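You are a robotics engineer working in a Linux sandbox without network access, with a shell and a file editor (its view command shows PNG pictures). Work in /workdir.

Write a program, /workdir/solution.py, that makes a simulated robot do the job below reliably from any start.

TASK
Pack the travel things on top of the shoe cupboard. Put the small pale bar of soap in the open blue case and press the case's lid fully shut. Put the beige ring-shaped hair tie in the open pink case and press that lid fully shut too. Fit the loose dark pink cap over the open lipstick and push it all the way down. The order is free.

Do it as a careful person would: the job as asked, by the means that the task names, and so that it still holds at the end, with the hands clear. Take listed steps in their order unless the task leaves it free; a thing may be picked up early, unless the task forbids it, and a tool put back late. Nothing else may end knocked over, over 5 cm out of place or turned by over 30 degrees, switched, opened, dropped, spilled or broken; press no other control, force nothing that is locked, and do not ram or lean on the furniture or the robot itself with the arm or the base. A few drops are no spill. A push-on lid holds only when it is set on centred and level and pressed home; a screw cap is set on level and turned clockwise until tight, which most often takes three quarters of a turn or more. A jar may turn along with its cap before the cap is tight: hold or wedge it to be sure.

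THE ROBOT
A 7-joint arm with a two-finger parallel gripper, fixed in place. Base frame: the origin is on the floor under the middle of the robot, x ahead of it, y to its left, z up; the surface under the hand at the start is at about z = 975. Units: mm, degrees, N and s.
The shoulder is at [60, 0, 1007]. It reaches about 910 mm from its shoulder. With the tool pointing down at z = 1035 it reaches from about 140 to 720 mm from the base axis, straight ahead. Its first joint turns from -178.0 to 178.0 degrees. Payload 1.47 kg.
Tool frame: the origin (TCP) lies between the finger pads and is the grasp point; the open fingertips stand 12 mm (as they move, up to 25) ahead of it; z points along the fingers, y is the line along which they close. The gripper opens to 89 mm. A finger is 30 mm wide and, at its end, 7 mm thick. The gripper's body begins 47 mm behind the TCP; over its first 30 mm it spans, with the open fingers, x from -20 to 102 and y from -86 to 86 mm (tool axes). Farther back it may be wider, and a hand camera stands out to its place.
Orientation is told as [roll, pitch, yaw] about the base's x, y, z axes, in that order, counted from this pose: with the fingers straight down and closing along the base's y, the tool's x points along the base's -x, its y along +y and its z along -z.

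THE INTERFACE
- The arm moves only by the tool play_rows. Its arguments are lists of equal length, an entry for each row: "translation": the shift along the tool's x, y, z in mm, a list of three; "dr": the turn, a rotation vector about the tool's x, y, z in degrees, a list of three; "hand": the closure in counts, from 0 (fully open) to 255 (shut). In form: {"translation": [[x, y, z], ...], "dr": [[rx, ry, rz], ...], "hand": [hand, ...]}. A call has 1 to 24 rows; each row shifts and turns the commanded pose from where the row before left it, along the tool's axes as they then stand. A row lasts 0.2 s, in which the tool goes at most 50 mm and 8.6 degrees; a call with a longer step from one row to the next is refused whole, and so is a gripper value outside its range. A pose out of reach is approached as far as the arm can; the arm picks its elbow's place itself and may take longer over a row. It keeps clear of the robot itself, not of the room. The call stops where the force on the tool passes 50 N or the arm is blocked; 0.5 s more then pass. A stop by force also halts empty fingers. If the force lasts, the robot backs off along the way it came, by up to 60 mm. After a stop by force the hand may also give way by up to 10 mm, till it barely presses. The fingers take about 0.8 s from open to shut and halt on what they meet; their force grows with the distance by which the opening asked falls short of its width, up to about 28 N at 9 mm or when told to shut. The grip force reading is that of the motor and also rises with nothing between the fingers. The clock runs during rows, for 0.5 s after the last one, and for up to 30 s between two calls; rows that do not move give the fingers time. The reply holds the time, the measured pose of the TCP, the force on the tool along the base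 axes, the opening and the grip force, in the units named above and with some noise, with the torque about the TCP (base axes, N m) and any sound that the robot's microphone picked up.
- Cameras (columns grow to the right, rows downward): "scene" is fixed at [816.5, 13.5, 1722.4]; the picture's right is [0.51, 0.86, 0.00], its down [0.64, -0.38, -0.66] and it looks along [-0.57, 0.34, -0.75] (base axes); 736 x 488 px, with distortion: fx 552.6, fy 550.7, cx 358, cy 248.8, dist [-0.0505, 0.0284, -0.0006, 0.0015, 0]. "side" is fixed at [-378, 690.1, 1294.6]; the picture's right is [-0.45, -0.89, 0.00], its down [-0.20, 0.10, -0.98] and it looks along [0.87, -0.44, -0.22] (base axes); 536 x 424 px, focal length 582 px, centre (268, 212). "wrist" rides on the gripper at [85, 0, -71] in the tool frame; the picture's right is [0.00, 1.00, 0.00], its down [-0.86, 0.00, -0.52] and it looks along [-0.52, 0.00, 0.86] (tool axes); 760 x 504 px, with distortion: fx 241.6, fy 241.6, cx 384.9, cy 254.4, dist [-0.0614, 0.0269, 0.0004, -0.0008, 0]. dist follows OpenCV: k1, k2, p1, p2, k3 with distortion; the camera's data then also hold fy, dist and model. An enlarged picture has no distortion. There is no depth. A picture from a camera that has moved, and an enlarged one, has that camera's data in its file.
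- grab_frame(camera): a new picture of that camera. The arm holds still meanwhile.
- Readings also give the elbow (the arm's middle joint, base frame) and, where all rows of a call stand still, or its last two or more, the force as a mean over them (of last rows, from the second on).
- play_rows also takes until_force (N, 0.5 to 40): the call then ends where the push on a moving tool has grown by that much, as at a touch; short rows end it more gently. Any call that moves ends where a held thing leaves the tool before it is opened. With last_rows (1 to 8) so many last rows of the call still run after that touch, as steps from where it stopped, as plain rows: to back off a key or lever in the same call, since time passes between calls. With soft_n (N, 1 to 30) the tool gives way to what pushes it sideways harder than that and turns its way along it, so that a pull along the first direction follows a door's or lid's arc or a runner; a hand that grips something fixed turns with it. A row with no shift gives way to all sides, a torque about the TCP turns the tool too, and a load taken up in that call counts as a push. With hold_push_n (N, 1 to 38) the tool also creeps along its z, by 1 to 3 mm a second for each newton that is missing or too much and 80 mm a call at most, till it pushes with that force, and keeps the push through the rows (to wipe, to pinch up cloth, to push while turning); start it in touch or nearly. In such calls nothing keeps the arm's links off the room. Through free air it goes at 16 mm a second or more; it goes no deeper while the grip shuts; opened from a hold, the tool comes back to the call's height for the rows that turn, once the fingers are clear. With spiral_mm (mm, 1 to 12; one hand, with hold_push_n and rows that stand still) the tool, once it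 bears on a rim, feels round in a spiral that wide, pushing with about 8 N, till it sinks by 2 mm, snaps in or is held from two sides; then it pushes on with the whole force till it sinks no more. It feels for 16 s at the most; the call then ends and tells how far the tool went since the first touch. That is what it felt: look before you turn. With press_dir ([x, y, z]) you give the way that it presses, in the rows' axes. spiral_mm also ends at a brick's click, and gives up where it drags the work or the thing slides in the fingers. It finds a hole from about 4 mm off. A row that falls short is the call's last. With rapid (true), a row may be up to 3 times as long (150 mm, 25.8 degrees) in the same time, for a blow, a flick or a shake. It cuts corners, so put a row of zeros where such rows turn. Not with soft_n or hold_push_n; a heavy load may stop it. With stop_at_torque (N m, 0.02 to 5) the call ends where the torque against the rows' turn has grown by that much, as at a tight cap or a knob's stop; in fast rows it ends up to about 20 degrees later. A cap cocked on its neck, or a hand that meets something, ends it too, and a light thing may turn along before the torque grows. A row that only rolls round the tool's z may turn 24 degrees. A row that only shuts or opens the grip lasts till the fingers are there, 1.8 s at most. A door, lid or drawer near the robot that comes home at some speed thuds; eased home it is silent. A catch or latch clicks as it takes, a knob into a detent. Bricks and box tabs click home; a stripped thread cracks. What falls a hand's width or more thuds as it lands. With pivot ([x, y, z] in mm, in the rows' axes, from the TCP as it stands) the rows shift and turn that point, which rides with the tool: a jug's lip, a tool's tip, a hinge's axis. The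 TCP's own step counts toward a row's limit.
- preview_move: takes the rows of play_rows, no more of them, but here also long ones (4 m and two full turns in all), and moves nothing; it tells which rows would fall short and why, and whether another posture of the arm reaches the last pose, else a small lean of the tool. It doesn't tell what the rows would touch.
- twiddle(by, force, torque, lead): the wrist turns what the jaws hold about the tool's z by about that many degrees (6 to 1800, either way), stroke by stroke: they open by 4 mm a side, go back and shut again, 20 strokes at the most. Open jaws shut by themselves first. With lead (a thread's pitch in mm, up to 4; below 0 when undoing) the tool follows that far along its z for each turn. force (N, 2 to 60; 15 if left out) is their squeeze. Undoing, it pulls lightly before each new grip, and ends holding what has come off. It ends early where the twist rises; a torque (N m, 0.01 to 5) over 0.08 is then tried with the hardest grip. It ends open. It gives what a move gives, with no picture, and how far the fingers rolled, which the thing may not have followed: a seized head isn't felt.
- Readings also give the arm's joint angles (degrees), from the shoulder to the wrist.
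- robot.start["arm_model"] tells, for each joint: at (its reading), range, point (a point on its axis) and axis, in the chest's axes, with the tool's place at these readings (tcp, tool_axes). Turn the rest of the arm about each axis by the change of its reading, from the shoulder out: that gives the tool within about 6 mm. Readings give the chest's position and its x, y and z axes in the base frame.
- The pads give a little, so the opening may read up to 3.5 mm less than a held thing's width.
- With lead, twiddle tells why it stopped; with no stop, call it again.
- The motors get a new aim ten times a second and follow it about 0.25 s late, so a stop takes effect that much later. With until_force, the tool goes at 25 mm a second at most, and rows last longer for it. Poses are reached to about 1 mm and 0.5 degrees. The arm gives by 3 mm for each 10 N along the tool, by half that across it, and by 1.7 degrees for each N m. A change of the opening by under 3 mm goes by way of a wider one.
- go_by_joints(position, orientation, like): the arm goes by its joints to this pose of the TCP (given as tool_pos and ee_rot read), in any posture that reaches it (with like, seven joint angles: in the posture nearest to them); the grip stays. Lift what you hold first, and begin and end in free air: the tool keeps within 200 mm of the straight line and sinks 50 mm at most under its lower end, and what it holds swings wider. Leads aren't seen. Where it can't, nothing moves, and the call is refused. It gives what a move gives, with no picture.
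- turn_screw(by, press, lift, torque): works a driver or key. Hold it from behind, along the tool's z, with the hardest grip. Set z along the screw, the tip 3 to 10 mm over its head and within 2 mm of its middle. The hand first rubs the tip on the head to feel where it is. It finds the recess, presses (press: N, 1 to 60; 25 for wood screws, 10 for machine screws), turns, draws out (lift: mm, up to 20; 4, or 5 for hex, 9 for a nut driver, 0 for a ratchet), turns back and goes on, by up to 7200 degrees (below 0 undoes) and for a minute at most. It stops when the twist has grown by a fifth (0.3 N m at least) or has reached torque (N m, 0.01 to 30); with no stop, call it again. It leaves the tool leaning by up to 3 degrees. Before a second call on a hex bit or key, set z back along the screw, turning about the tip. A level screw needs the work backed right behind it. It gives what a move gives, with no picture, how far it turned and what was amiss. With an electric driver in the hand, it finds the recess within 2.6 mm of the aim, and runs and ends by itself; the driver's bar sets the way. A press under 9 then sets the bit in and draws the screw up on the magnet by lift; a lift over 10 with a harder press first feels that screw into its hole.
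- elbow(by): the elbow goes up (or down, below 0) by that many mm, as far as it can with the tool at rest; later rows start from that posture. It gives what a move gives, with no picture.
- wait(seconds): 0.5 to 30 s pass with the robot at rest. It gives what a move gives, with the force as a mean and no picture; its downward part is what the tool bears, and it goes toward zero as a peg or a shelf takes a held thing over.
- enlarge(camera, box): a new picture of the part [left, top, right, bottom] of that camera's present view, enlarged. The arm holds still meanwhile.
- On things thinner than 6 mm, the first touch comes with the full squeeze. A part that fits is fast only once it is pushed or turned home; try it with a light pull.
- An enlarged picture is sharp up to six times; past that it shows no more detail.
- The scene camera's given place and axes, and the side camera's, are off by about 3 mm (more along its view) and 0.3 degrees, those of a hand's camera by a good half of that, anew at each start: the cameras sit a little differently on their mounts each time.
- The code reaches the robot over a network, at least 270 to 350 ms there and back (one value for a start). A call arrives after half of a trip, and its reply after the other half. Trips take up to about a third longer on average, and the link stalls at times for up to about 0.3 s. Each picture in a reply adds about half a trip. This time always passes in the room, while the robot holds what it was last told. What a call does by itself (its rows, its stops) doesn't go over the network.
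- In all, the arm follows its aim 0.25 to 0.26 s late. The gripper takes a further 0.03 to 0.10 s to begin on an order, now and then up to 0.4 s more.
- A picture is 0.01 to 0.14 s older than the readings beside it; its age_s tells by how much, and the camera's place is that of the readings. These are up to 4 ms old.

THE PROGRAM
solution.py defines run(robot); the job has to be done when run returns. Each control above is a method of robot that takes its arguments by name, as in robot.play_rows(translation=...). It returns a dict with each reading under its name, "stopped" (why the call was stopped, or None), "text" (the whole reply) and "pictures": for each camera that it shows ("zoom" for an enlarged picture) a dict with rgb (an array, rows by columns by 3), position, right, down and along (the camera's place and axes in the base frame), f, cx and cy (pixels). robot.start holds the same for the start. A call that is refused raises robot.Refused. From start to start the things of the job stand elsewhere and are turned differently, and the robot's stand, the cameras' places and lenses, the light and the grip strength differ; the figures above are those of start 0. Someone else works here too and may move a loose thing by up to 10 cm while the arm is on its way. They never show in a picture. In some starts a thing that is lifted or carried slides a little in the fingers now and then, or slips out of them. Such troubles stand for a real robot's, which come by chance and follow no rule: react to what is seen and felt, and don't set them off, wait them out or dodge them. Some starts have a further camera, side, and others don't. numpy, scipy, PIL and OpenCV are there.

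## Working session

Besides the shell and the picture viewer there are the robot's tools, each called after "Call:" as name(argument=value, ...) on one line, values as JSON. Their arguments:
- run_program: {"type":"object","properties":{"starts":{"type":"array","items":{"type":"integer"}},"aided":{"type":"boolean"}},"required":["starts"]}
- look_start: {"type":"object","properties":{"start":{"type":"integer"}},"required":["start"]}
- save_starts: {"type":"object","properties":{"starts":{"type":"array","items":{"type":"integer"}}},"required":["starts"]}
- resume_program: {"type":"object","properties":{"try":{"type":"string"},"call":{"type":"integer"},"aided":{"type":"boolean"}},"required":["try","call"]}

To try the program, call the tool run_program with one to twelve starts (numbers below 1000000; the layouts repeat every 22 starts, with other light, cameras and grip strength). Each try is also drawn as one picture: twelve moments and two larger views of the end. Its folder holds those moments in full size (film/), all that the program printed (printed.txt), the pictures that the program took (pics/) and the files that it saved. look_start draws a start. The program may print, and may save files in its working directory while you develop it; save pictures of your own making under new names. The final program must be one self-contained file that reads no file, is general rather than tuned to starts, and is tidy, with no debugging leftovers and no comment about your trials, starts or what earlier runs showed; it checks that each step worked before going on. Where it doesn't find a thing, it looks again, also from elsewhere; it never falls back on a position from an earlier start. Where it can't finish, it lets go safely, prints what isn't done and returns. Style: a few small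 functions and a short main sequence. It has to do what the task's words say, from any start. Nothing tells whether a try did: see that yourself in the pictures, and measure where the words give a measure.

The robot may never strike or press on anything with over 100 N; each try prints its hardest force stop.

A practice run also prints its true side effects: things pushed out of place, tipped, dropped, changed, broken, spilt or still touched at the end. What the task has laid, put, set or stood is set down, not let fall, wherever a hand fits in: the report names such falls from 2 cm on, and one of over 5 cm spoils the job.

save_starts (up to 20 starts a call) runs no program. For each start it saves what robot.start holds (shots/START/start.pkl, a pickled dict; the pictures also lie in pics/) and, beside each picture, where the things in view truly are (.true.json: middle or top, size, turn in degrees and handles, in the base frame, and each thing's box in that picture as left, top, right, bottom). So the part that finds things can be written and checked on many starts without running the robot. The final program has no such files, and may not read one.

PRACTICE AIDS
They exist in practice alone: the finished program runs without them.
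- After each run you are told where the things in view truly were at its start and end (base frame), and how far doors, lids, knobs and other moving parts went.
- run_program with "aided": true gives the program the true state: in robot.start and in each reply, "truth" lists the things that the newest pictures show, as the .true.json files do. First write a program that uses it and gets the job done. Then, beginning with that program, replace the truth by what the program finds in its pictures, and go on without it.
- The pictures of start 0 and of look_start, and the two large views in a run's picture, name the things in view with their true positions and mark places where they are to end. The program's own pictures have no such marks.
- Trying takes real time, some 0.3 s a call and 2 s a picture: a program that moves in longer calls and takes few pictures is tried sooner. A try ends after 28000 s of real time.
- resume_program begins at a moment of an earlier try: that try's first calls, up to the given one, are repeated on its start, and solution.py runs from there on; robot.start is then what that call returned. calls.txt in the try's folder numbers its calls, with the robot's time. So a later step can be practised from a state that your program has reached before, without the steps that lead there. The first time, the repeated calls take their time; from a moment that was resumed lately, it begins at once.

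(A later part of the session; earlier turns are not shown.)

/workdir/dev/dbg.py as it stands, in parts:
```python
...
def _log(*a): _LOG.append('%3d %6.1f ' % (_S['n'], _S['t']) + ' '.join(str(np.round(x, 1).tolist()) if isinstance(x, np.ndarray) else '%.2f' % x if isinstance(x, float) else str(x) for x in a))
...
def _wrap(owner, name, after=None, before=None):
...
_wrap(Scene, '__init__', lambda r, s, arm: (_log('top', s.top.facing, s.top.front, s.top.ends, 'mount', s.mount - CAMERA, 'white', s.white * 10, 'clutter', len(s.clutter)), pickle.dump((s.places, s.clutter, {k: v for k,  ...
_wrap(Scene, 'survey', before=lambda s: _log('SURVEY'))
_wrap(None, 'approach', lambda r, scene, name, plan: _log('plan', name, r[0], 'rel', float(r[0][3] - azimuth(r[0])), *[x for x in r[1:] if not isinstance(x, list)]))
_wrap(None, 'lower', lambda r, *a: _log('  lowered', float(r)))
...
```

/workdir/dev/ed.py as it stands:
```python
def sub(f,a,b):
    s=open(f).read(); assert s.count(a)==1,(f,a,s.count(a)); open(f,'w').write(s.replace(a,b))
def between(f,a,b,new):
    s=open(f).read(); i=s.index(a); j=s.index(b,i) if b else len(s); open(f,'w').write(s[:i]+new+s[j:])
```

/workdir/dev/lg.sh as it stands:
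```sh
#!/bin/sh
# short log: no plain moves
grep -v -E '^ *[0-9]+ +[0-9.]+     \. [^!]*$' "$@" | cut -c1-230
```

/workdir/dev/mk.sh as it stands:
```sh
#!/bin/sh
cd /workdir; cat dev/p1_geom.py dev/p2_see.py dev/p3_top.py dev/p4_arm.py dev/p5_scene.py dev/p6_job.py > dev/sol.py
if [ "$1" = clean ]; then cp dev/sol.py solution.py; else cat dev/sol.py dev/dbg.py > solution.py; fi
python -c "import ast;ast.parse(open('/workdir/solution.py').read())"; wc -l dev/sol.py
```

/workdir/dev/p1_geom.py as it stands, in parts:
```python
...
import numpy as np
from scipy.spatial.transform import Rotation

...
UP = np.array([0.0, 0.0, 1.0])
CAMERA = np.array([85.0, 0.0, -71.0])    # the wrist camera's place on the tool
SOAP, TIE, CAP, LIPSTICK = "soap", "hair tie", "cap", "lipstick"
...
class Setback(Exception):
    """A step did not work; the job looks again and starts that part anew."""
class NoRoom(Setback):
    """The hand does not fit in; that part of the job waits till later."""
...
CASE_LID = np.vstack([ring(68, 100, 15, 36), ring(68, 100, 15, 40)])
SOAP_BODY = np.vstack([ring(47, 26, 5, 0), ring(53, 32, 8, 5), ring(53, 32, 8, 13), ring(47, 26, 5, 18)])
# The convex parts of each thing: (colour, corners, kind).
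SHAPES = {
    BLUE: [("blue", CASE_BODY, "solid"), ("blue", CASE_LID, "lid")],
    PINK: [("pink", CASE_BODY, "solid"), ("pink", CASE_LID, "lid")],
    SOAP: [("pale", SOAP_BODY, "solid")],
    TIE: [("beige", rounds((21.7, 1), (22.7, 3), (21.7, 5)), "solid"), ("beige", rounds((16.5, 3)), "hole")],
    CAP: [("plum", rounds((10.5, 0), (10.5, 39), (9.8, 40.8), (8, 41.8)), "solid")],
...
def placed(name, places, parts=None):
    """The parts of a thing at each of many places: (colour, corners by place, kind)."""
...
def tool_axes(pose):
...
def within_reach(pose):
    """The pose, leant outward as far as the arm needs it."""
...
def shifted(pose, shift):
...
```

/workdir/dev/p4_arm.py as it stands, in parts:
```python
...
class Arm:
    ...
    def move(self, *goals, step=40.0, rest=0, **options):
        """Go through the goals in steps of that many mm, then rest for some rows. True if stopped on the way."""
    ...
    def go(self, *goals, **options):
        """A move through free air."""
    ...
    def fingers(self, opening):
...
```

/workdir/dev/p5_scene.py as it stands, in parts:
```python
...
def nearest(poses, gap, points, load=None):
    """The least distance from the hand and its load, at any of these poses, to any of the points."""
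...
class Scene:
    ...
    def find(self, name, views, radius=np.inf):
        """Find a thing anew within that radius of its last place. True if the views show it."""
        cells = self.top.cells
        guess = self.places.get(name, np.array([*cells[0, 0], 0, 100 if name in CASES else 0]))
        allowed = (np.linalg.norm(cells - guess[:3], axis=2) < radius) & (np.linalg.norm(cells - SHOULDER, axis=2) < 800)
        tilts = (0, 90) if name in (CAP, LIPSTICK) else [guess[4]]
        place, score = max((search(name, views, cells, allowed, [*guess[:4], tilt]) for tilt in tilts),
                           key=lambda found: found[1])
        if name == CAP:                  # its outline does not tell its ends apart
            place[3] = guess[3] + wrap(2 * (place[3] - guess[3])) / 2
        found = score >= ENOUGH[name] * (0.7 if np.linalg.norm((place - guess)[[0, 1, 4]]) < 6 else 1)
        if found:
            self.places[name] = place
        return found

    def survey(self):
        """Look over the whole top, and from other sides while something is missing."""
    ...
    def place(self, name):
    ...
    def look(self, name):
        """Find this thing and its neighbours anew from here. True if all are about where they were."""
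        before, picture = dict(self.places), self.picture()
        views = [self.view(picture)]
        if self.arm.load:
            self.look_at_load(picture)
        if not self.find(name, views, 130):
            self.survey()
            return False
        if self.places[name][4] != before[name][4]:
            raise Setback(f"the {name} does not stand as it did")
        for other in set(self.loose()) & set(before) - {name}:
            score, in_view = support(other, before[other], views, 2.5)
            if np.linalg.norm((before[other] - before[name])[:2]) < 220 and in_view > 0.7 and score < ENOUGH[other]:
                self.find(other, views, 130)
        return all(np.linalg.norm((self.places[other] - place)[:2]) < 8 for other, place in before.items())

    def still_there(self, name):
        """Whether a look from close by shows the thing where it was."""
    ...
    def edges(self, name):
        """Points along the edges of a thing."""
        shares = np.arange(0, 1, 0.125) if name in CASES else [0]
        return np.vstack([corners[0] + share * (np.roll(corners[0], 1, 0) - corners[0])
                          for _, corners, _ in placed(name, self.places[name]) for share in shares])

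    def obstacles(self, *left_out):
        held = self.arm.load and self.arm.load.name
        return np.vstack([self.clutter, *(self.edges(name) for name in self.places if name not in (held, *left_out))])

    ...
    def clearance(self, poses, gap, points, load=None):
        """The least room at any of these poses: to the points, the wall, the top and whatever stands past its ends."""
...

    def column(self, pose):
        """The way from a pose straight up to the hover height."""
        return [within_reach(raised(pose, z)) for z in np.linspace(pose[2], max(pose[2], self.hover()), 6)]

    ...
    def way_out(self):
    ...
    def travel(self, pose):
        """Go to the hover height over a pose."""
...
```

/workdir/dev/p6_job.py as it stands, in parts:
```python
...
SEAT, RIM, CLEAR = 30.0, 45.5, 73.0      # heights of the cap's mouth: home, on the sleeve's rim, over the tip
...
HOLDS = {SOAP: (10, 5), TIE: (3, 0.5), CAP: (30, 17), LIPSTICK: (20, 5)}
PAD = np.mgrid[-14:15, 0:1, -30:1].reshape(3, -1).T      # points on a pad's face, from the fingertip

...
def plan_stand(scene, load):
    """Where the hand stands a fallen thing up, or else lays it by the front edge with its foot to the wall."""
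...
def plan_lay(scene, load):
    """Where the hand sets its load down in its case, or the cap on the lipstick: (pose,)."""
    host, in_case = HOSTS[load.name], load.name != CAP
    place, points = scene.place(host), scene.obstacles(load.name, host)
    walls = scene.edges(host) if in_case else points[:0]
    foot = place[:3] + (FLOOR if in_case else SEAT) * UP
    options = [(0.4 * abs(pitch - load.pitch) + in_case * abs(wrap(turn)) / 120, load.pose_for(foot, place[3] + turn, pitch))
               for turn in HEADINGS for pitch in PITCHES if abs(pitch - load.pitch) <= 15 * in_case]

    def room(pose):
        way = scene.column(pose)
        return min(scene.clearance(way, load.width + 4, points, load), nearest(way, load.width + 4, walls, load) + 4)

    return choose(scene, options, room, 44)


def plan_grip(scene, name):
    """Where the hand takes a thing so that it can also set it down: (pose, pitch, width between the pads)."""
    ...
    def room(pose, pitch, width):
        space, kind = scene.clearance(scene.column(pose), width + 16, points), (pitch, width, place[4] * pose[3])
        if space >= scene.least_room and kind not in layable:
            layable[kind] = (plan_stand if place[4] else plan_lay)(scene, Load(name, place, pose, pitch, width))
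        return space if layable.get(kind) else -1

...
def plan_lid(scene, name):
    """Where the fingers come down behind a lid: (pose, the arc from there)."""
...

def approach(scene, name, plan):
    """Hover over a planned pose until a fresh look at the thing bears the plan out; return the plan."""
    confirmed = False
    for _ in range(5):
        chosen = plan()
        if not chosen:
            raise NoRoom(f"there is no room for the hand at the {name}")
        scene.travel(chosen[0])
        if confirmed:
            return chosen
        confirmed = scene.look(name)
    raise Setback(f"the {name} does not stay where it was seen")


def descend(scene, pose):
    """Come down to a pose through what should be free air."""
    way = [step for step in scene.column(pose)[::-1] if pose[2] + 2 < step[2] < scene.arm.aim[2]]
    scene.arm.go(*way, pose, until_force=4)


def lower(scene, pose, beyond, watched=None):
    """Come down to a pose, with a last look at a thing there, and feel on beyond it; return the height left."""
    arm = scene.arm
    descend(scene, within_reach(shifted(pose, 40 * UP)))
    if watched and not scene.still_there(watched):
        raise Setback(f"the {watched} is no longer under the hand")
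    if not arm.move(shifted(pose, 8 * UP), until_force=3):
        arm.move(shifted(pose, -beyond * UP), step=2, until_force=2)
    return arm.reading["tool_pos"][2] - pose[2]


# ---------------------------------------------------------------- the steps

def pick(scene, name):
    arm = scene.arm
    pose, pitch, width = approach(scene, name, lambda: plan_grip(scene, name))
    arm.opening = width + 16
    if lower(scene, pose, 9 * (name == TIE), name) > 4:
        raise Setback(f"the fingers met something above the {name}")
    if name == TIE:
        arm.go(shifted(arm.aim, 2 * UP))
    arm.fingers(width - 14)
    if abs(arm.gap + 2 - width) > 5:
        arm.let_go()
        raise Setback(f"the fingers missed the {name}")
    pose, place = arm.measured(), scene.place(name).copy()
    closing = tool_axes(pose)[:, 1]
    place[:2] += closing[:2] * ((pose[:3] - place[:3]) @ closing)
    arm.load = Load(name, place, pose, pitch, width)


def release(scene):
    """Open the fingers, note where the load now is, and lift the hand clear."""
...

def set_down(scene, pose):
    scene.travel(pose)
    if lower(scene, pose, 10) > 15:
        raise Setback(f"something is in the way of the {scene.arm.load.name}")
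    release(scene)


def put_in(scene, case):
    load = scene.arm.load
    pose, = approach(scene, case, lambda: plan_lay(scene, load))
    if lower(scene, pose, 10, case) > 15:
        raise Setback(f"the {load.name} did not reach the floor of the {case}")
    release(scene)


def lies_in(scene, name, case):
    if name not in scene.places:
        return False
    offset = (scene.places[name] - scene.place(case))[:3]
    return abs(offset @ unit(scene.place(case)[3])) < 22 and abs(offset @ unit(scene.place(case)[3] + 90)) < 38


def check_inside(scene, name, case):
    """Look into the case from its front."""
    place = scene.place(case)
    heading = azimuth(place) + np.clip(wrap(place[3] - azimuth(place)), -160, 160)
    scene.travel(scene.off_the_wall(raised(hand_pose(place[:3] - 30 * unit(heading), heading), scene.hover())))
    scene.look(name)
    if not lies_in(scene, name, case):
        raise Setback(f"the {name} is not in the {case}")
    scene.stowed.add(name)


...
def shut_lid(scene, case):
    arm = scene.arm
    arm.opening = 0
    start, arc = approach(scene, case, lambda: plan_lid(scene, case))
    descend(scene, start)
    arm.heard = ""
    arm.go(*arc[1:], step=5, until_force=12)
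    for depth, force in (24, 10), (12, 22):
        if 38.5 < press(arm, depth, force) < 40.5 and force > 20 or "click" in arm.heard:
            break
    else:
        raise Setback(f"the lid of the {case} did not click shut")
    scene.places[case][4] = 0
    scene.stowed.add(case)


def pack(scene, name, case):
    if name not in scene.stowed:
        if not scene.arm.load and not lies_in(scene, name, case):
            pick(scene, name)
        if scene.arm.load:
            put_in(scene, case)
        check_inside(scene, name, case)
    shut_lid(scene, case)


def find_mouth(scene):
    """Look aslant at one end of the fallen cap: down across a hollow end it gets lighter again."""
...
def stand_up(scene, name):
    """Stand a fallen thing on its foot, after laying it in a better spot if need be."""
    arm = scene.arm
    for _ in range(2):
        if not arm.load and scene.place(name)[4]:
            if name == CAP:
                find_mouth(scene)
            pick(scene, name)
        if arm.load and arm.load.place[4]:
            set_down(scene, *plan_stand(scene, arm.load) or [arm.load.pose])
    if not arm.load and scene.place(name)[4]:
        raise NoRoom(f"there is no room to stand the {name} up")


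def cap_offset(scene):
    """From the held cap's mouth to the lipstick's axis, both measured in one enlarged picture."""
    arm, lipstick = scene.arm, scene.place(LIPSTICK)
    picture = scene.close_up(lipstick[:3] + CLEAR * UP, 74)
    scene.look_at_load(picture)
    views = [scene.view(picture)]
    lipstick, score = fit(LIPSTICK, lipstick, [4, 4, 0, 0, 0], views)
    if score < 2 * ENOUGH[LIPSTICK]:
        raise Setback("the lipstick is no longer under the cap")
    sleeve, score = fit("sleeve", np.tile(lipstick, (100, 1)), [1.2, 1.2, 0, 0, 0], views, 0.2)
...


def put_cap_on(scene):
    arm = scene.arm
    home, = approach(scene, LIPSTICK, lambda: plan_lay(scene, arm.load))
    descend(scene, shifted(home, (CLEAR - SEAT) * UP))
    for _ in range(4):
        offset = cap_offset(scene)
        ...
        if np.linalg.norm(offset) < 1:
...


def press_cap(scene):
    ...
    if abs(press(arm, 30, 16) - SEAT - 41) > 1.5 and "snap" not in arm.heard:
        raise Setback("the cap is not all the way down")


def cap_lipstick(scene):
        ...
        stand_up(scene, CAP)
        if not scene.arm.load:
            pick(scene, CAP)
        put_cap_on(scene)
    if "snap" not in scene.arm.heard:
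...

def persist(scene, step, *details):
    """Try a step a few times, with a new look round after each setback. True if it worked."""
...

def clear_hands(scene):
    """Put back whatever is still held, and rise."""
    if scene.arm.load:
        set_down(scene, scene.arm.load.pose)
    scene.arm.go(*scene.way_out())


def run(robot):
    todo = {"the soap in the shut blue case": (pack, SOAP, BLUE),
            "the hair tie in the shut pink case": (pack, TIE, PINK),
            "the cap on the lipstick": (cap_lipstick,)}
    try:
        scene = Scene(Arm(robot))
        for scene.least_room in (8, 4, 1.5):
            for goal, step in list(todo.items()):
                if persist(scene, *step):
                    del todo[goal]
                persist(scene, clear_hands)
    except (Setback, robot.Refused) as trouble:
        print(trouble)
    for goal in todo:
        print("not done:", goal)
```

View /workdir/dev/t1.png

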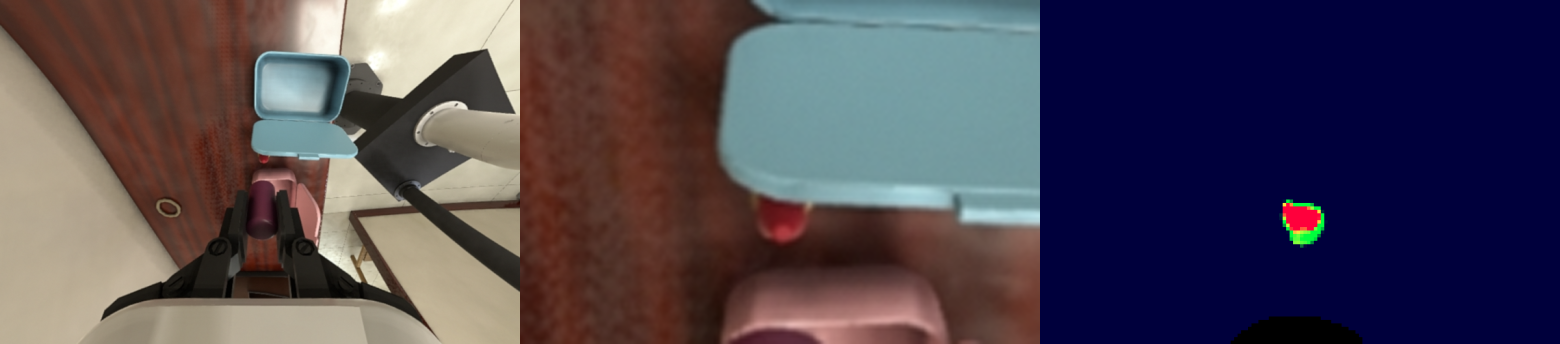

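```bash
cd /workdir/dev; python - <<'E'
from ed import *
f='p1_geom.py'
sub(f,"from scipy.spatial.transform","from scipy.spatial.distance import cdist\nfrom scipy.spatial.transform")
sub(f,"SOAP_BODY =","LID_FACE = np.mgrid[-24:25:12, -39:40:13, 38:39].reshape(3, -1).T\nSOAP_BODY =")
f='p5_scene.py'
sub(f,"key=lambda found: found[1])","key=lambda found: found[1] + 0.04 * (found[0][4] == guess[4]))")
between(f,'''        if not self.find(name, views, 130):''','''        for other in set(''','''        if not self.find(name, views, 130) or self.places[name][4] != before[name][4]:
            self.places = before
            self.survey()
            return False
''')
between(f,'''        """Points along the edges of a thing."""''','''    def obstacles(''','''        """Points along the edges of a thing, and over a case's lid."""
        parts = SHAPES[name]
        if name in CASES:
            parts = [(None, np.linspace(corners, np.roll(corners, 1, 0), 9)[1:].reshape(-1, 3), kind)
                     for _, corners, kind in parts] + [(None, LID_FACE, "lid")]
        return np.vstack([corners[0] for _, corners, _ in placed(name, self.places[name], parts)])

''')
sub(f,'''    def column(''','''    def sight(self, poses, name, points):
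        """The room round the camera's lines of sight to a thing; a blocked view counts as little room."""
        eyes = [pose[:3] + tool_axes(pose) @ CAMERA for pose in poses[1:]]
        return max(cdist(np.linspace(eyes, self.places[name][:3] + 10 * UP, 20).reshape(-1, 3), points).min() - 8, 4.5)

    def column(''')
f='p6_job.py'
sub(f,'''        return min(scene.clearance(way, load.width + 4, points, load), nearest(way, load.width + 4, walls, load) + 4)
''','''        return min(scene.clearance(way, load.width + 4, points, load),
                   nearest(way, load.width + 4, scene.edges(host), load) + 4 if in_case else scene.sight(way, host, points))
''')
sub(f,'''    walls = scene.edges(host) if in_case else points[:0]
''','')
sub(f,'''        space, kind = scene.clearance(scene.column(pose), width + 16, points), (pitch, width, place[4] * pose[3])
''','''        way, kind = scene.column(pose), (pitch, width, place[4] * pose[3])
        space = min(scene.clearance(way, width + 16, points), scene.sight(way, name, points))
''')
between(f,'def approach(','# ---------------------------------------------------------------- the steps','''def descend(scene, pose):
    """Come down to a pose through what should be free air."""
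    way = [step for step in scene.column(pose)[::-1] if pose[2] + 2 < step[2] < scene.arm.aim[2]]
    scene.arm.go(*way, pose, until_force=4)


def approach(scene, name, plan, above=None):
    """Hover over a planned pose, and come to that far above it, till fresh looks at the thing bear the plan out."""
    tilt, confirmed = scene.place(name)[4], False
    for _ in range(7):
        if scene.place(name)[4] != tilt:
            raise Setback(f"the {name} does not stand as it did")
        chosen = plan()
        if not chosen:
            raise NoRoom(f"there is no room for the hand at the {name}")
        scene.travel(chosen[0])
        if not confirmed:
            confirmed = scene.look(name)
            continue
        descend(scene, within_reach(shifted(chosen[0], (above or 0) * UP)))
        confirmed = not above or scene.still_there(name)
        if confirmed:
            return chosen
    raise Setback(f"the {name} does not stay where it was seen")


def lower(arm, pose, beyond):
    """Go on down to a pose, and feel on beyond it. Return how far above the pose the hand stopped."""
    if not arm.move(shifted(pose, 8 * UP), until_force=3):
        arm.move(shifted(pose, -beyond * UP), step=2, until_force=2)
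    return arm.reading["tool_pos"][2] - pose[2]


''')
sub(f,'''lambda: plan_grip(scene, name))
    arm.opening = width + 16
    if lower(scene, pose, 9 * (name == TIE), name) > 4:''','''lambda: plan_grip(scene, name), 42)
    arm.fingers(width + 16)
    if lower(arm, pose, 9 * (name == TIE)) > 4:''')
between(f,'def set_down(','def lies_in(','''def set_down(scene, pose):
    scene.travel(pose)
    descend(scene, within_reach(shifted(pose, 20 * UP)))
    lower(scene.arm, pose, 10)
    release(scene)


def put_in(scene, case):
    load = scene.arm.load
    pose, = approach(scene, case, lambda: plan_lay(scene, load), 42)
    if lower(scene.arm, pose, 10) > 15:
        raise Setback(f"the {load.name} did not reach the floor of the {case}")
    release(scene)


''')
sub(f,'''    start, arc = approach(scene, case, lambda: plan_lid(scene, case))
    descend(scene, start)
''','''    _, arc = approach(scene, case, lambda: plan_lid(scene, case))
''')
sub(f,'''        if not scene.arm.load and not lies_in(scene, name, case):
            pick(scene, name)
        if scene.arm.load:
            put_in(scene, case)
''','''        if not lies_in(scene, name, case):
            pick(scene, name)
            put_in(scene, case)
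''')
between(f,'''    arm = scene.arm
    for _ in range(2):
        if not arm.load and''','def cap_offset(','''    for _ in range(2):
        if scene.place(name)[4]:
            if name == CAP:
                find_mouth(scene)
            pick(scene, name)
            set_down(scene, *plan_stand(scene, scene.arm.load) or [scene.arm.load.pose])
    if scene.place(name)[4]:
        raise NoRoom(f"there is no room to stand the {name} up")


''')
sub(f,'''lambda: plan_lay(scene, arm.load))
    descend(scene, shifted(home, (CLEAR - SEAT) * UP))
''','''lambda: plan_lay(scene, arm.load), CLEAR - SEAT)
''')
sub(f,'''        if not scene.arm.load:
            pick(scene, CAP)
''','''        pick(scene, CAP)
''')
between(f,'def persist(','def run(','''def clear_hands(scene):
    """Put back whatever is still held, and rise."""
    if scene.arm.load:
        set_down(scene, scene.arm.load.pose)
    scene.arm.go(*scene.way_out())


def persist(scene, step, *details):
    """Try a step a few times, with empty hands and a new look round after each setback. True if it worked."""
    for _ in range(5):
        try:
            if scene.stale:
                clear_hands(scene)
                scene.survey()
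            step(scene, *details)
            return True
        except Setback as setback:
            print(setback)
            scene.stale = True
            if isinstance(setback, NoRoom):
                break
    return False


''')
sub(f,'''                persist(scene, clear_hands)
''','''        persist(scene, clear_hands)
''')
sub(f,'''    arm.opening = 0
    _, arc''','''    arm.fingers(0)
    _, arc''')
f='dbg.py'
sub(f,"lambda r, scene, name, plan:","lambda r, scene, name, plan, *a:")
sub(f,"_wrap(Scene, 'survey'","_wrap(Scene, 'still_there', lambda r, *a: r or _log('NOT THERE'))\n_wrap(Scene, 'survey'")
E
grep -n "def pick" -A22 p6_job.py; sh mk.sh
```

```text
144:def pick(scene, name):
145-    arm = scene.arm
146-    pose, pitch, width = approach(scene, name, lambda: plan_grip(scene, name), 42)
147-    arm.fingers(width + 16)
148-    if lower(arm, pose, 9 * (name == TIE)) > 4:
149-        raise Setback(f"the fingers met something above the {name}")
150-    if name == TIE:
151-        arm.go(shifted(arm.aim, 2 * UP))
152-    arm.fingers(width - 14)
153-    if abs(arm.gap + 2 - width) > 5:
154-        arm.let_go()
155-        raise Setback(f"the fingers missed the {name}")
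156-    pose, place = arm.measured(), scene.place(name).copy()
157-    closing = tool_axes(pose)[:, 1]
158-    place[:2] += closing[:2] * ((pose[:3] - place[:3]) @ closing)
159-    arm.load = Load(name, place, pose, pitch, width)
160-
161-
162-def release(scene):
163-    """Open the fingers, note where the load now is, and lift the hand clear."""
164-    arm, load = scene.arm, scene.arm.load
165-    pose = arm.measured()
166-    foot, head = carried(np.array([on_axis(load.name, load.place, height) for height in (0, 1)]), load.pose, pose)
974 dev/sol.py
```

```bash
cd /workdir/dev; python - <<'E'
from ed import *
f='p6_job.py'
sub(f,"PAD = np.mgrid","OPENINGS = {SOAP: 69, TIE: 61, CAP: 37, LIPSTICK: 37}\nPAD = np.mgrid")
sub(f,"scene.clearance(way, width + 16, points)","scene.clearance(way, OPENINGS[name], points)")
sub(f,'''    arm = scene.arm
    pose, pitch, width = approach(scene, name, lambda: plan_grip(scene, name), 42)
    arm.fingers(width + 16)
''','''    arm = scene.arm
    arm.opening = OPENINGS[name]
    pose, pitch, width = approach(scene, name, lambda: plan_grip(scene, name), 42)
''')
sub(f,"    arm.fingers(0)\n    _, arc","    arm.opening = 0\n    _, arc")
sub(f,"    scene.stowed.add(case)\n","    scene.stowed.add(case)\n    arm.go(*scene.column(arm.aim))\n")
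sub(f,'''            if scene.stale:
                clear_hands(scene)
                scene.survey()
''','''            if scene.arm.load or scene.stale:
                clear_hands(scene)
                scene.survey()
''')
sub(f,'''            scene.stale = True
            if isinstance(setback, NoRoom):
                break
''','''            if isinstance(setback, NoRoom):
                break
            scene.stale = True
''')
sub(f,'''        raise Setback("the cap is not all the way down")
''','''        raise Setback("the cap is not all the way down")
''')
E
sh mk.sh
```

```text
976 dev/sol.py
```

Call:
run_program(starts=[2,4,6,7,8,9], aided=true)

```text
start 2: the program ran to its end; ended at 348 s after 177 calls; force stops 0; side effects: none; picture: runs/014_start2/film.png
truly, at the start (base frame, mm): guest soap middle [594.0, 184.0, 984.0], turned -154.0 degrees; travel soap case top [489.0, 105.0, 978.0], turned -146.0 degrees; travel soap case lid middle [511.0, 72.0, 1047.0], turned to 100.0 degrees (shut 0.0, open 140.0); hair tie middle [433.0, 300.0, 978.0], turned 121.0 degrees; travel soap case top [251.0, 296.0, 978.0], turned 146.0 degrees; travel soap case lid middle [228.0, 263.0, 1047.0], turned to 100.0 degrees (shut 0.0, open 140.0); lipstick middle [332.0, 315.0, 1008.0], turned 87.0 degrees; travel soap case middle [251.0, 296.0, 993.0], turned 146.0 degrees; leather shoe middle [188.0, 584.0, 1009.0], turned 45.0 degrees; lipstick cap middle [421.0, 436.0, 996.0], turned -135.0 degrees
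truly, at the end (base frame, mm): guest soap middle [485.0, 111.0, 988.0], turned -155.0 degrees; travel soap case top [489.0, 106.0, 978.0], turned -146.0 degrees; travel soap case lid middle [489.0, 106.0, 1014.0], turned to -0.0 degrees (shut 0.0, open 140.0); hair tie middle [250.0, 298.0, 982.0], turned 124.0 degrees; travel soap case top [252.0, 298.0, 978.0], turned 146.0 degrees; travel soap case lid middle [252.0, 299.0, 1014.0], turned to -0.0 degrees (shut 0.0, open 140.0); lipstick middle [333.0, 320.0, 1008.0], turned 89.0 degrees; lipstick cap middle [333.0, 320.0, 1026.0], turned -148.0 degrees; travel soap case middle [252.0, 298.0, 993.0], turned 146.0 degrees; travel soap case middle [489.0, 106.0, 993.0], turned -146.0 degrees; leather shoe middle [188.0, 584.0, 1009.0], turned 45.0 degrees
truly, parts that move: travel soap case lid turns from 0 (shut) to 140 (open) degrees: 100 at the start, 12.8 to 100 on the way, 12.8 at the end; travel soap case lid turns from 0 (shut) to 140 (open) degrees: 100 at the start, 100 to 100 on the way, 100 at the end; travel soap case lid turns from 0 (shut) to 140 (open) degrees: -0 at the start, -0 to -0 on the way, -0 at the end; travel soap case lid turns from 0 (shut) to 140 (open) degrees: 11.6 at the start, 11.6 to 11.6 on the way, 11.6 at the end; travel soap case lid turns from 0 (shut) to 140 (open) degrees: -0 at the start, -0 to -0 on the way, -0 at the end
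the soap slipped out of the fingers
the soap slipped out of the fingers
the fingers missed the hair tie

start 4: the program ran to its end; ended at 301 s after 157 calls; force stops 0; side effects: bench lipstick/cap tipped; picture: runs/014_start4/film.png
truly, at the start (base frame, mm): guest soap middle [680.0, 156.0, 984.0], turned -80.0 degrees; travel soap case top [483.0, 212.0, 978.0], turned 37.0 degrees; travel soap case lid middle [458.0, 244.0, 1047.0], turned to 100.0 degrees (shut 0.0, open 140.0); hair tie middle [526.0, 511.0, 978.0], turned -177.0 degrees; travel soap case top [396.0, 354.0, 978.0], turned 132.0 degrees; travel soap case lid middle [365.0, 327.0, 1047.0], turned to 100.0 degrees (shut 0.0, open 140.0); lipstick middle [468.0, 293.0, 1008.0], turned -91.0 degrees; travel soap case middle [396.0, 354.0, 993.0], turned 132.0 degrees; leather shoe middle [239.0, 623.0, 1009.0], turned 45.0 degrees; lipstick cap middle [473.0, 475.0, 996.0], turned -135.0 degrees; canvas shoe middle [119.0, 743.0, 1009.0], turned 45.0 degrees
truly, at the end (base frame, mm): guest soap middle [482.0, 214.0, 988.0], turned -143.0 degrees; travel soap case top [483.0, 212.0, 978.0], turned 37.0 degrees; travel soap case lid middle [484.0, 211.0, 1014.0], turned to -0.0 degrees (shut 0.0, open 140.0); hair tie middle [399.0, 355.0, 982.0], turned 34.0 degrees; travel soap case top [398.0, 353.0, 978.0], turned 134.0 degrees; travel soap case lid middle [398.0, 354.0, 1014.0], turned to -0.0 degrees (shut 0.0, open 140.0); lipstick middle [468.0, 293.0, 1008.0], turned -91.0 degrees; travel soap case middle [483.0, 212.0, 993.0], turned 37.0 degrees; travel soap case middle [398.0, 353.0, 993.0], turned 134.0 degrees
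truly, parts that move: travel soap case lid turns from 0 (shut) to 140 (open) degrees: 100 at the start, 9.8 to 100 on the way, 9.8 at the end; travel soap case lid turns from 0 (shut) to 140 (open) degrees: 100 at the start, 100 to 100 on the way, 100 at the end; travel soap case lid turns from 0 (shut) to 140 (open) degrees: -0 at the start, -0 to -0 on the way, -0 at the end; travel soap case lid turns from 0 (shut) to 140 (open) degrees: 100 at the start, 100 to 100 on the way, 100 at the end; travel soap case lid turns from 0 (shut) to 140 (open) degrees: 100 at the start, 100 to 100 on the way, 100 at the end; travel soap case lid turns from 0 (shut) to 140 (open) degrees: 12.6 at the start, 12.6 to 12.6 on the way, 12.6 at the end; travel soap case lid turns from 0 (shut) to 140 (open) degrees: -0 at the start, -0 to -0 on the way, -0 at the end
the cap slipped out of the fingers
there is no room for the hand at the cap
there is no room for the hand at the cap
there is no room for the hand at the cap
not done: the cap on the lipstick

start 6: the program ran to its end; ended at 628 s after 344 calls; force stops 0; side effects: none; picture: runs/014_start6/film.png
truly, at the start (base frame, mm): guest soap middle [567.0, 110.0, 984.0], turned -14.0 degrees; travel soap case top [464.0, 256.0, 978.0], turned 104.0 degrees; travel soap case lid middle [424.0, 246.0, 1047.0], turned to 100.0 degrees (shut 0.0, open 140.0); hair tie middle [385.0, 489.0, 978.0], turned -128.0 degrees; travel soap case top [338.0, 358.0, 978.0], turned -116.0 degrees; travel soap case lid middle [375.0, 340.0, 1047.0], turned to 100.0 degrees (shut 0.0, open 140.0); lipstick middle [530.0, 314.0, 1008.0], turned -70.0 degrees; travel soap case middle [464.0, 256.0, 993.0],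 turned 104.0 degrees; travel soap case middle [338.0, 358.0, 993.0], turned -116.0 degrees; lipstick cap middle [471.0, 414.0, 996.0], turned -135.0 degrees
truly, at the end (base frame, mm): guest soap middle [461.0, 256.0, 988.0], turned -76.0 degrees; travel soap case top [465.0, 257.0, 978.0], turned 104.0 degrees; travel soap case lid middle [465.0, 257.0, 1014.0], turned to -0.0 degrees (shut 0.0, open 140.0); hair tie middle [337.0, 360.0, 982.0], turned 164.0 degrees; travel soap case top [336.0, 359.0, 978.0], turned -116.0 degrees; travel soap case lid middle [336.0, 359.0, 1014.0], turned to -0.0 degrees (shut 0.0, open 140.0); lipstick middle [529.0, 316.0, 1008.0], turned -69.0 degrees; travel soap case middle [465.0, 257.0, 993.0], turned 104.0 degrees; lipstick cap middle [549.0, 300.0, 996.0], turned -22.0 degrees; travel soap case middle [336.0, 359.0, 993.0], turned -116.0 degrees
truly, parts that move: travel soap case lid turns from 0 (shut) to 140 (open) degrees: 100 at the start, 10.5 to 100 on the way, 10.5 at the end; travel soap case lid turns from 0 (shut) to 140 (open) degrees: 100 at the start, 100 to 100 on the way, 100 at the end; travel soap case lid turns from 0 (shut) to 140 (open) degrees: -0 at the start, -0 to -0 on the way, -0 at the end; travel soap case lid turns from 0 (shut) to 140 (open) degrees: 10.9 at the start, -0 to 10.9 on the way, -0 at the end
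the cap is not all the way down
the cap is not all the way down
the cap is not all the way down
the cap is not all the way down
the cap is not all the way down
the cap is not all the way down
the cap is not all the way down
the cap is not all the way down
the cap is not all the way down
the cap is not all the way down
the cap is not all the way down
the cap is not all the way down
the cap is not all the way down
the cap is not all the way down
the cap is not all the way down
not done: the cap on the lipstick

start 7: the program ran to its end; ended at 216 s after 104 calls; force stops 0; side effects: none; picture: runs/014_start7/film.png
truly, at the start (base frame, mm): guest soap middle [383.0, 313.0, 984.0], turned -119.0 degrees; travel soap case top [525.0, 137.0, 978.0], turned -9.0 degrees; travel soap case lid middle [531.0, 177.0, 1047.0], turned to 100.0 degrees (shut 0.0, open 140.0); hair tie middle [422.0, 490.0, 978.0], turned -144.0 degrees; travel soap case top [265.0, 339.0, 978.0], turned 159.0 degrees; travel soap case lid middle [251.0, 301.0, 1047.0], turned to 100.0 degrees (shut 0.0, open 140.0); lipstick middle [571.0, 396.0, 1008.0], turned -61.0 degrees; travel soap case middle [265.0, 339.0, 993.0], turned 159.0 degrees; leather shoe middle [166.0, 562.0, 1009.0], turned 45.0 degrees; lipstick cap middle [400.0, 414.0, 996.0], turned -135.0 degrees
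truly, at the end (base frame, mm): guest soap middle [525.0, 139.0, 988.0], turned 171.0 degrees; travel soap case top [525.0, 137.0, 978.0], turned -9.0 degrees; travel soap case lid middle [525.0, 137.0, 1014.0], turned to -0.0 degrees (shut 0.0, open 140.0); hair tie middle [266.0, 339.0, 982.0], turned 22.0 degrees; travel soap case top [266.0, 340.0, 978.0], turned 159.0 degrees; travel soap case lid middle [266.0, 341.0, 1014.0], turned to -0.0 degrees (shut 0.0, open 140.0); lipstick middle [573.0, 395.0, 1008.0], turned -61.0 degrees; lipstick cap middle [573.0, 395.0, 1026.0], turned 30.0 degrees; travel soap case middle [525.0, 137.0, 993.0], turned -9.0 degrees; travel soap case middle [266.0, 340.0, 993.0], turned 159.0 degrees; leather shoe middle [166.0, 562.0, 1009.0], turned 45.0 degrees
truly, parts that move: travel soap case lid turns from 0 (shut) to 140 (open) degrees: 100 at the start, 11.2 to 100 on the way, 11.2 at the end; travel soap case lid turns from 0 (shut) to 140 (open) degrees: 100 at the start, 100 to 100 on the way, 100 at the end; travel soap case lid turns from 0 (shut) to 140 (open) degrees: -0 at the start, -0 to -0 on the way, -0 at the end; travel soap case lid turns from 0 (shut) to 140 (open) degrees: 12.3 at the start, -0 to 12.3 on the way, -0 at the end

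start 8: the program ran to its end; ended at 254 s after 126 calls; force stops 0; side effects: none; picture: runs/014_start8/film.png
truly, at the start (base frame, mm): guest soap middle [588.0, 260.0, 984.0], turned -83.0 degrees; travel soap case top [530.0, 127.0, 978.0], turned 2.0 degrees; travel soap case lid middle [529.0, 168.0, 1047.0], turned to 100.0 degrees (shut 0.0, open 140.0); hair tie middle [465.0, 461.0, 978.0], turned -27.0 degrees; travel soap case top [460.0, 293.0, 978.0], turned -124.0 degrees; travel soap case lid middle [493.0, 270.0, 1047.0], turned to 100.0 degrees (shut 0.0, open 140.0); lipstick middle [372.0, 315.0, 1008.0], turned 91.0 degrees; travel soap case middle [530.0, 127.0, 993.0], turned 2.0 degrees; travel soap case middle [460.0, 293.0, 993.0], turned -124.0 degrees; lipstick cap middle [556.0, 321.0, 996.0], turned -135.0 degrees
truly, at the end (base frame, mm): guest soap middle [531.0, 125.0, 988.0], turned 3.0 degrees; travel soap case top [531.0, 127.0, 978.0], turned 2.0 degrees; travel soap case lid middle [531.0, 127.0, 1014.0], turned to -0.0 degrees (shut 0.0, open 140.0); hair tie middle [460.0, 296.0, 982.0], turned -83.0 degrees; travel soap case top [459.0, 294.0, 978.0], turned -124.0 degrees; travel soap case lid middle [459.0, 294.0, 1014.0], turned to -0.0 degrees (shut 0.0, open 140.0); lipstick middle [372.0, 316.0, 1008.0], turned 91.0 degrees; lipstick cap middle [372.0, 316.0, 1026.0], turned -145.0 degrees; travel soap case middle [459.0, 294.0, 993.0], turned -124.0 degrees; leather shoe middle [322.0, 470.0, 1009.0], turned 45.0 degrees; travel soap case middle [531.0, 127.0, 993.0], turned 2.0 degrees; canvas shoe middle [202.0, 590.0, 1009.0], turned 45.0 degrees
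truly, parts that move: travel soap case lid turns from 0 (shut) to 140 (open) degrees: 100 at the start, -0 to 100 on the way, -0 at the end; travel soap case lid turns from 0 (shut) to 140 (open) degrees: 100 at the start, 100 to 100 on the way, 100 at the end; travel soap case lid turns from 0 (shut) to 140 (open) degrees: 11.1 at the start, 11.1 to 11.1 on the way, 11.1 at the end; travel soap case lid turns from 0 (shut) to 140 (open) degrees: -0 at the start, -0 to -0 on the way, -0 at the end
the soap slipped out of the fingers

start 9: the program ran to its end; ended at 772 s after 413 calls; force stops 0; side effects: bench lipstick tipped; bench lipstick was pushed out of place; picture: runs/014_start9/film.png
truly, at the start (base frame, mm): guest soap middle [358.0, 237.0, 984.0], turned -120.0 degrees; travel soap case top [456.0, 175.0, 978.0], turned 120.0 degrees; travel soap case lid middle [421.0, 155.0, 1047.0], turned to 100.0 degrees (shut 0.0, open 140.0); hair tie middle [390.0, 525.0, 978.0], turned -142.0 degrees; travel soap case top [244.0, 398.0, 978.0], turned 11.0 degrees; travel soap case lid middle [236.0, 438.0, 1047.0], turned to 100.0 degrees (shut 0.0, open 140.0); lipstick middle [397.0, 392.0, 1008.0], turned 142.0 degrees; travel soap case middle [244.0, 398.0, 993.0], turned 11.0 degrees; lipstick cap middle [409.0, 468.0, 996.0], turned -135.0 degrees; travel soap case middle [456.0, 175.0, 993.0], turned 120.0 degrees; leather shoe middle [175.0, 617.0, 1009.0], turned 45.0 degrees
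truly, at the end (base frame, mm): guest soap middle [454.0, 176.0, 988.0], turned 119.0 degrees; travel soap case top [456.0, 175.0, 978.0], turned 120.0 degrees; travel soap case lid middle [457.0, 175.0, 1014.0], turned to -0.0 degrees (shut 0.0, open 140.0); hair tie middle [391.0, 527.0, 978.0], turned -140.0 degrees; travel soap case top [244.0, 398.0, 978.0], turned 11.0 degrees; travel soap case lid middle [236.0, 438.0, 1047.0], turned to 100.0 degrees (shut 0.0, open 140.0); lipstick middle [360.0, 417.0, 985.0], turned 44.0 degrees; travel soap case middle [456.0, 175.0, 993.0], turned 120.0 degrees; lipstick cap middle [343.0, 425.0, 985.0], turned -117.0 degrees; travel soap case middle [244.0, 398.0, 993.0], turned 11.0 degrees
truly, parts that move: travel soap case lid turns from 0 (shut) to 140 (open) degrees: 100 at the start, -0 to 100 on the way, -0 at the end; travel soap case lid turns from 0 (shut) to 140 (open) degrees: 100 at the start, 100 to 100 on the way, 100 at the end
the fingers missed the hair tie
the fingers missed the hair tie
the fingers missed the hair tie
the fingers missed the hair tie
the fingers missed the hair tie
the fingers met something above the hair tie
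the fingers missed the hair tie
the fingers missed the hair tie
the fingers missed the hair tie
the fingers missed the hair tie
the fingers missed the hair tie
the fingers missed the hair tie
the fingers missed the hair tie
the fingers missed the hair tie
the fingers missed the hair tie
not done: the hair tie in the shut pink case
```

```bash
cd /workdir; cat > dev/sum.sh <<'E'
#!/bin/sh
for d in "$@"; do echo "## $d: $(grep -E 'END' $d/log.txt)"; grep -E 'SETBACK|SURVEY|NOT THERE|CRASH|out of reach|thud|find_mouth|press_cap|set_down|Error' $d/log.txt | cut -c1-170 | head -${N:-14}; done
E
sh dev/sum.sh runs/014_*
```

```text
## runs/014_start2: 177  347.4 END real 681
 21   45.1 SETBACK approach the soap slipped out of the fingers
 22   47.1 SURVEY
 42   86.5     . 8  [494.4, 103.0, 1137.8] F [-0.1, 1.0, -1.4] g 38.70 0.10 j 94.00 75.70 !! heard: thud stopped in row 8: the held thing left the tool; the commanded pos
 43   88.6 SETBACK approach the soap slipped out of the fingers
 44   90.7 SURVEY
 99  206.3 SETBACK pick the fingers missed the hair tie
100  208.4 SURVEY
## runs/014_start4: 157  300.9 END real 624
 91  193.7 SURVEY
104  213.7 SURVEY
117  233.3 SURVEY
130  253.2 SURVEY
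143  273.1 SURVEY
145  277.9     . 8  [297.0, 503.7, 1226.2] F [0.2, -0.5, -0.5] g 9.60 0.40 j 67.40 20.60 !! heard: thud
146  280.1 SETBACK survey the cap slipped out of the fingers
147  281.7 SURVEY
156  291.9 SETBACK approach there is no room for the hand at the cap
156  291.9 SETBACK approach there is no room for the hand at the cap
156  291.9 SETBACK approach there is no room for the hand at the cap
## runs/014_start6: 344  628.2 END real 1169
118  230.0 == press_cap
122  239.4 SETBACK press_cap the cap is not all the way down
123  241.8 SURVEY
133  253.9 == press_cap
137  265.5 SETBACK press_cap the cap is not all the way down
138  267.7 SURVEY
148  279.4 == press_cap
152  291.1 SETBACK press_cap the cap is not all the way down
153  293.4 SURVEY
163  306.7 == press_cap
167  318.4 SETBACK press_cap the cap is not all the way down
168  320.6 SURVEY
178  332.3 == press_cap
182  344.2 SETBACK press_cap the cap is not all the way down
## runs/014_start7: 104  215.9 END real 450
## runs/014_start8: 126  254.2 END real 484
 20   42.0     . 22  [577.0, 230.9, 1139.3] F [0.6, -0.4, 1.1] g 38.50 0.10 j 57.30 25.90 !! heard: thud stopped in row 10: the held thing left the tool; the commanded po
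 21   44.0 SETBACK approach the soap slipped out of the fingers
 22   46.1 SURVEY
## runs/014_start9: 413  771.5 END real 1320
 55  113.6 SETBACK pick the fingers missed the hair tie
 56  115.9 SURVEY
 77  155.0 SETBACK pick the fingers missed the hair tie
 78  158.0 SURVEY
 99  199.2 SETBACK pick the fingers missed the hair tie
100  201.5 SURVEY
121  241.2 SETBACK pick the fingers missed the hair tie
122  243.6 SURVEY
143  284.4 SETBACK pick the fingers missed the hair tie
144  286.6 SURVEY
166  323.6 SURVEY
196  371.2     . 10  [393.9, 402.7, 1140.4] F [0.6, 0.6, 0.2] g 61.30 0.00 j 71.60 18.30 !! out of reach, approached as far as the arm can: row 2 (row 2: joint 1 at its e
199  376.8     . 15  [394.4, 402.3, 1140.1] F [-0.4, -0.8, -0.6] g 61.30 0.10 j 71.60 18.30 !! out of reach, approached as far as the arm can: row 7 (row 7: joint 1 at it
203  385.5     . 7 {'until_force': 3} [386.4, 430.4, 1033.9] F [0.2, 0.8, -0.1] g 61.30 0.10 j 83.90 12.90 !! out of reach, approached as far as the arm can: row 2 (row 2
```

```bash
cd /workdir; echo "### 6"; awk '$1>=95 && $1<=123' runs/014_start6/log.txt | cut -c1-330 | grep -v '    \. 2  '; echo "### 4"; awk '$1>=84 && $1<=116' runs/014_start4/log.txt | sh dev/lg.sh;  awk '$1>=143' runs/014_start4/log.txt | sh dev/lg.sh
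```

```text
### 6
 96  195.6     . 5 {'until_force': 4} [527.7, 311.5, 1090.7] F [0.1, -0.5, 0.4] g 20.90 26.10 j 65.80 60.70
 98  196.8   fit lipstick 1 0.55 [529.2, 314.9, 975.0, 102.7, 0.0] err 1.2 0
 98  196.8 plan lipstick [528.5, 312.2, 1047.6, -36.3, -8.1, 5.9] rel -69.96
101  198.6   inhand cap 0.25 shift [-1.5, 0.7, 0.3] true centre [2.9, -0.1, 20.8] est [-0.3, -1.7, 12.4] tilt 1.00
101  198.6   fit lipstick 1 0.58 [529.7, 314.6, 975.0, 93.7, 0.0] err 0.7 0
101  198.6   fit sleeve 1 0.48 [529.4, 314.6, 975.0, 93.7, 0.0] err 0.8 0
101  198.6   offset [2.3, -2.0, -0.4]
102  200.9     . 1 {'until_force': 4} [530.1, 311.0, 1091.2] F [-1.3, -0.4, 0.1] g 20.90 25.70 j 65.00 60.50
105  202.1   inhand cap 0.29 shift [2.1, -0.2, -0.4] true centre [2.4, -0.3, 21.2] est [1.8, -1.9, 12.1] tilt 1.00
105  202.1   fit lipstick 1 0.56 [529.3, 315.0, 975.0, 93.7, 0.0] err 1.2 0
105  202.1   fit sleeve 1 0.48 [529.3, 314.5, 975.0, 93.7, 0.0] err 0.8 0
105  202.1   offset [-1.9, -0.7, 0.4]
106  204.4     . 1 {'until_force': 4} [528.7, 312.9, 1091.6] F [-0.2, -0.2, 0.5] g 20.90 25.80 j 65.10 60.70
109  205.6   inhand cap 0.38 shift [-11.4, 1.4, 2.0] true centre [3.1, 0.2, 21.4] est [-9.6, -0.5, 14.1] tilt 1.00
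109  205.6   fit lipstick 1 0.56 [529.4, 314.8, 975.0, 93.7, 0.0] err 1.0 0
109  205.6   fit sleeve 1 0.49 [529.1, 314.8, 975.0, 93.7, 0.0] err 1.1 0
109  205.6   offset [11.1, -1.5, -2.0]
110  208.3     . 3 {'until_force': 4} [538.7, 307.2, 1090.5] F [-0.4, 0.8, -0.3] g 20.90 26.00 j 62.70 59.80
113  209.5   inhand cap 0.39 shift [-10.6, 0.8, 1.8] true centre [3.0, -0.4, 21.3] est [-20.2, 0.3, 15.9] tilt 1.00
113  209.5   fit lipstick 1 0.36 [528.8, 315.1, 975.0, 93.7, 0.0] err 1.6 0
113  209.5   fit sleeve 1 0.47 [529.2, 314.4, 975.0, 93.7, 0.0] err 0.9 0
113  209.5   offset [11.0, -0.7, -2.0]
114  212.2     . 3 {'until_force': 4} [548.0, 301.8, 1090.2] F [0.0, 0.2, -0.8] g 20.90 25.40 j 60.00 58.80
115  216.3     . 16 {'until_force': 2} [548.3, 301.2, 1051.7] F [-0.1, -0.4, -0.2] g 20.90 26.30 j 70.00 57.70
116  226.2     . 4 {'hold_push_n': 15, 'spiral_mm': 3, 'press_dir': [0.18051914525056, -0.0017166551878989278, 0.983569972748748]} [549.3, 299.2, 1017.5] F [-0.2, 0.1, 0.3] g 20.90 26.70 j 76.90 56.80 !! the tool went since the first touch: [-0.1, -1.3, -29.2] stopped in row 4: it sank and bears again, or is held from two sides;
117  228.2     . 5  [549.4, 299.2, 1017.5] F [0.7, -0.3, 0.8] g 28.90 0.00 j 76.90 56.80
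118  230.0     . 5  [550.3, 298.5, 1104.5] F [0.1, 0.2, -0.6] g 28.90 0.20 j 55.90 59.50
118  230.0 == press_cap
119  231.8     . 5  [529.7, 315.2, 1103.5] F [0.5, 0.1, 0.3] g 0.30 21.00 j 68.30 58.90
120  233.6     . 5 {'until_force': 4} [529.9, 314.7, 1093.6] F [0.4, -0.2, -0.2] g 0.30 20.20 j 71.00 59.00
121  238.4     . 20 {'until_force': 16} [529.6, 314.7, 1065.2] F [-0.7, -0.4, 2.5] g 0.30 20.70 j 77.80 59.20
122  239.4     . 1  [529.5, 314.5, 1066.8] F [-0.8, 0.1, 0.1] g 0.30 20.70 j 77.20 59.20
122  239.4   pressed to 65.20
122  239.4 SETBACK press_cap the cap is not all the way down
123  241.8     . 7  [491.9, 277.0, 1104.7] F [0.2, -0.4, 0.8] g 0.30 20.90 j 85.00 60.30
123  241.8 SURVEY
### 4
 85  182.0   fit cap 1 0.73 [472.0, 473.9, 975.0, 79.6, 0.0] err 1.5 0
 85  182.0 plan cap [472.8, 474.1, 1017.0, 50.0, 0.0, 0.0] rel 1.05 0 21
 87  186.7   lowered 0.10
 88  189.0 == put_cap_on
 91  193.7   inhand cap 0.38 shift [0.8, -0.8, 0.0] true centre [0.9, 0.2, 20.5] est [0.7, -0.8, 11.7] tilt 0.00
 91  193.7   fit lipstick 1 0.40 [468.2, 291.1, 975.0, 351.4, 0.0] err 1.9 0
 91  193.7   fit lipstick 1 0.56 [438.3, 260.7, 975.0, 227.4, 90.0] err 43.9 0
 91  193.7 SURVEY
101  208.2   fit lipstick 3 0.24 [469.7, 290.2, 975.0, 85.5, 0.0] err 3.3 0
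101  208.2   fit lipstick 3 0.19 [478.9, 272.0, 975.0, 115.6, 90.0] err 23.6 0
104  213.7   inhand cap 0.43 shift [-0.1, 0.3, 0.0] true centre [-0.0, 0.4, 20.7] est [0.6, -0.5, 11.7] tilt 0.00
104  213.7   fit lipstick 1 0.55 [466.8, 291.2, 975.0, 64.4, 0.0] err 2.2 0
104  213.7   fit lipstick 1 0.60 [433.9, 258.7, 975.0, 227.2, 90.0] err 48.4 0
104  213.7 SURVEY
114  227.9   fit lipstick 3 0.25 [467.2, 295.8, 975.0, 345.6, 0.0] err 2.9 0
114  227.9   fit lipstick 3 0.19 [479.1, 272.7, 975.0, 117.0, 90.0] err 23.1 0
143  273.1   inhand cap 0.37 shift [-5.0, 0.3, 0.0] true centre [0.0, 0.6, 15.1] est [-10.2, 0.2, 11.7] tilt 1.00
143  273.1   fit lipstick 1 0.47 [465.7, 291.5, 975.0, 48.4, 0.0] err 2.8 0
143  273.1   fit lipstick 1 0.58 [435.3, 261.5, 975.0, 223.0, 90.0] err 45.4 0
143  273.1 SURVEY
145  277.9     . 8  [297.0, 503.7, 1226.2] F [0.2, -0.5, -0.5] g 9.60 0.40 j 67.40 20.60 !! heard: thud
146  280.1 SETBACK survey the cap slipped out of the fingers
147  281.7 SURVEY
150  284.2   TRUTH cap [471.0, 297.0, 1091.0, -136.0, 1.0] -> [279.0, 582.0, 996.0, 156.0, 180.0]
156  291.9   fit cap 3 0.60 [276.9, 583.0, 975.0, 359.5, 0.0] err 2.3 0 (old)
156  291.9   fit cap 3 0.48 [270.5, 587.1, 975.0, 142.2, 90.0] err 9.9 0 (old)
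156  291.9   fit lipstick 3 0.22 [470.3, 290.7, 975.0, 84.6, 0.0] err 3.2 0
156  291.9   fit lipstick 3 0.16 [284.1, 583.0, 975.0, 157.3, 90.0] err 343.4 0
156  291.9 == cap_lipstick
156  291.9 == pick cap
156  291.9 SETBACK approach there is no room for the hand at the cap
156  291.9 == cap_lipstick
156  291.9 == pick cap
156  291.9 SETBACK approach there is no room for the hand at the cap
156  291.9 == cap_lipstick
156  291.9 == pick cap
156  291.9 SETBACK approach there is no room for the hand at the cap
157  300.9 END real 624
```

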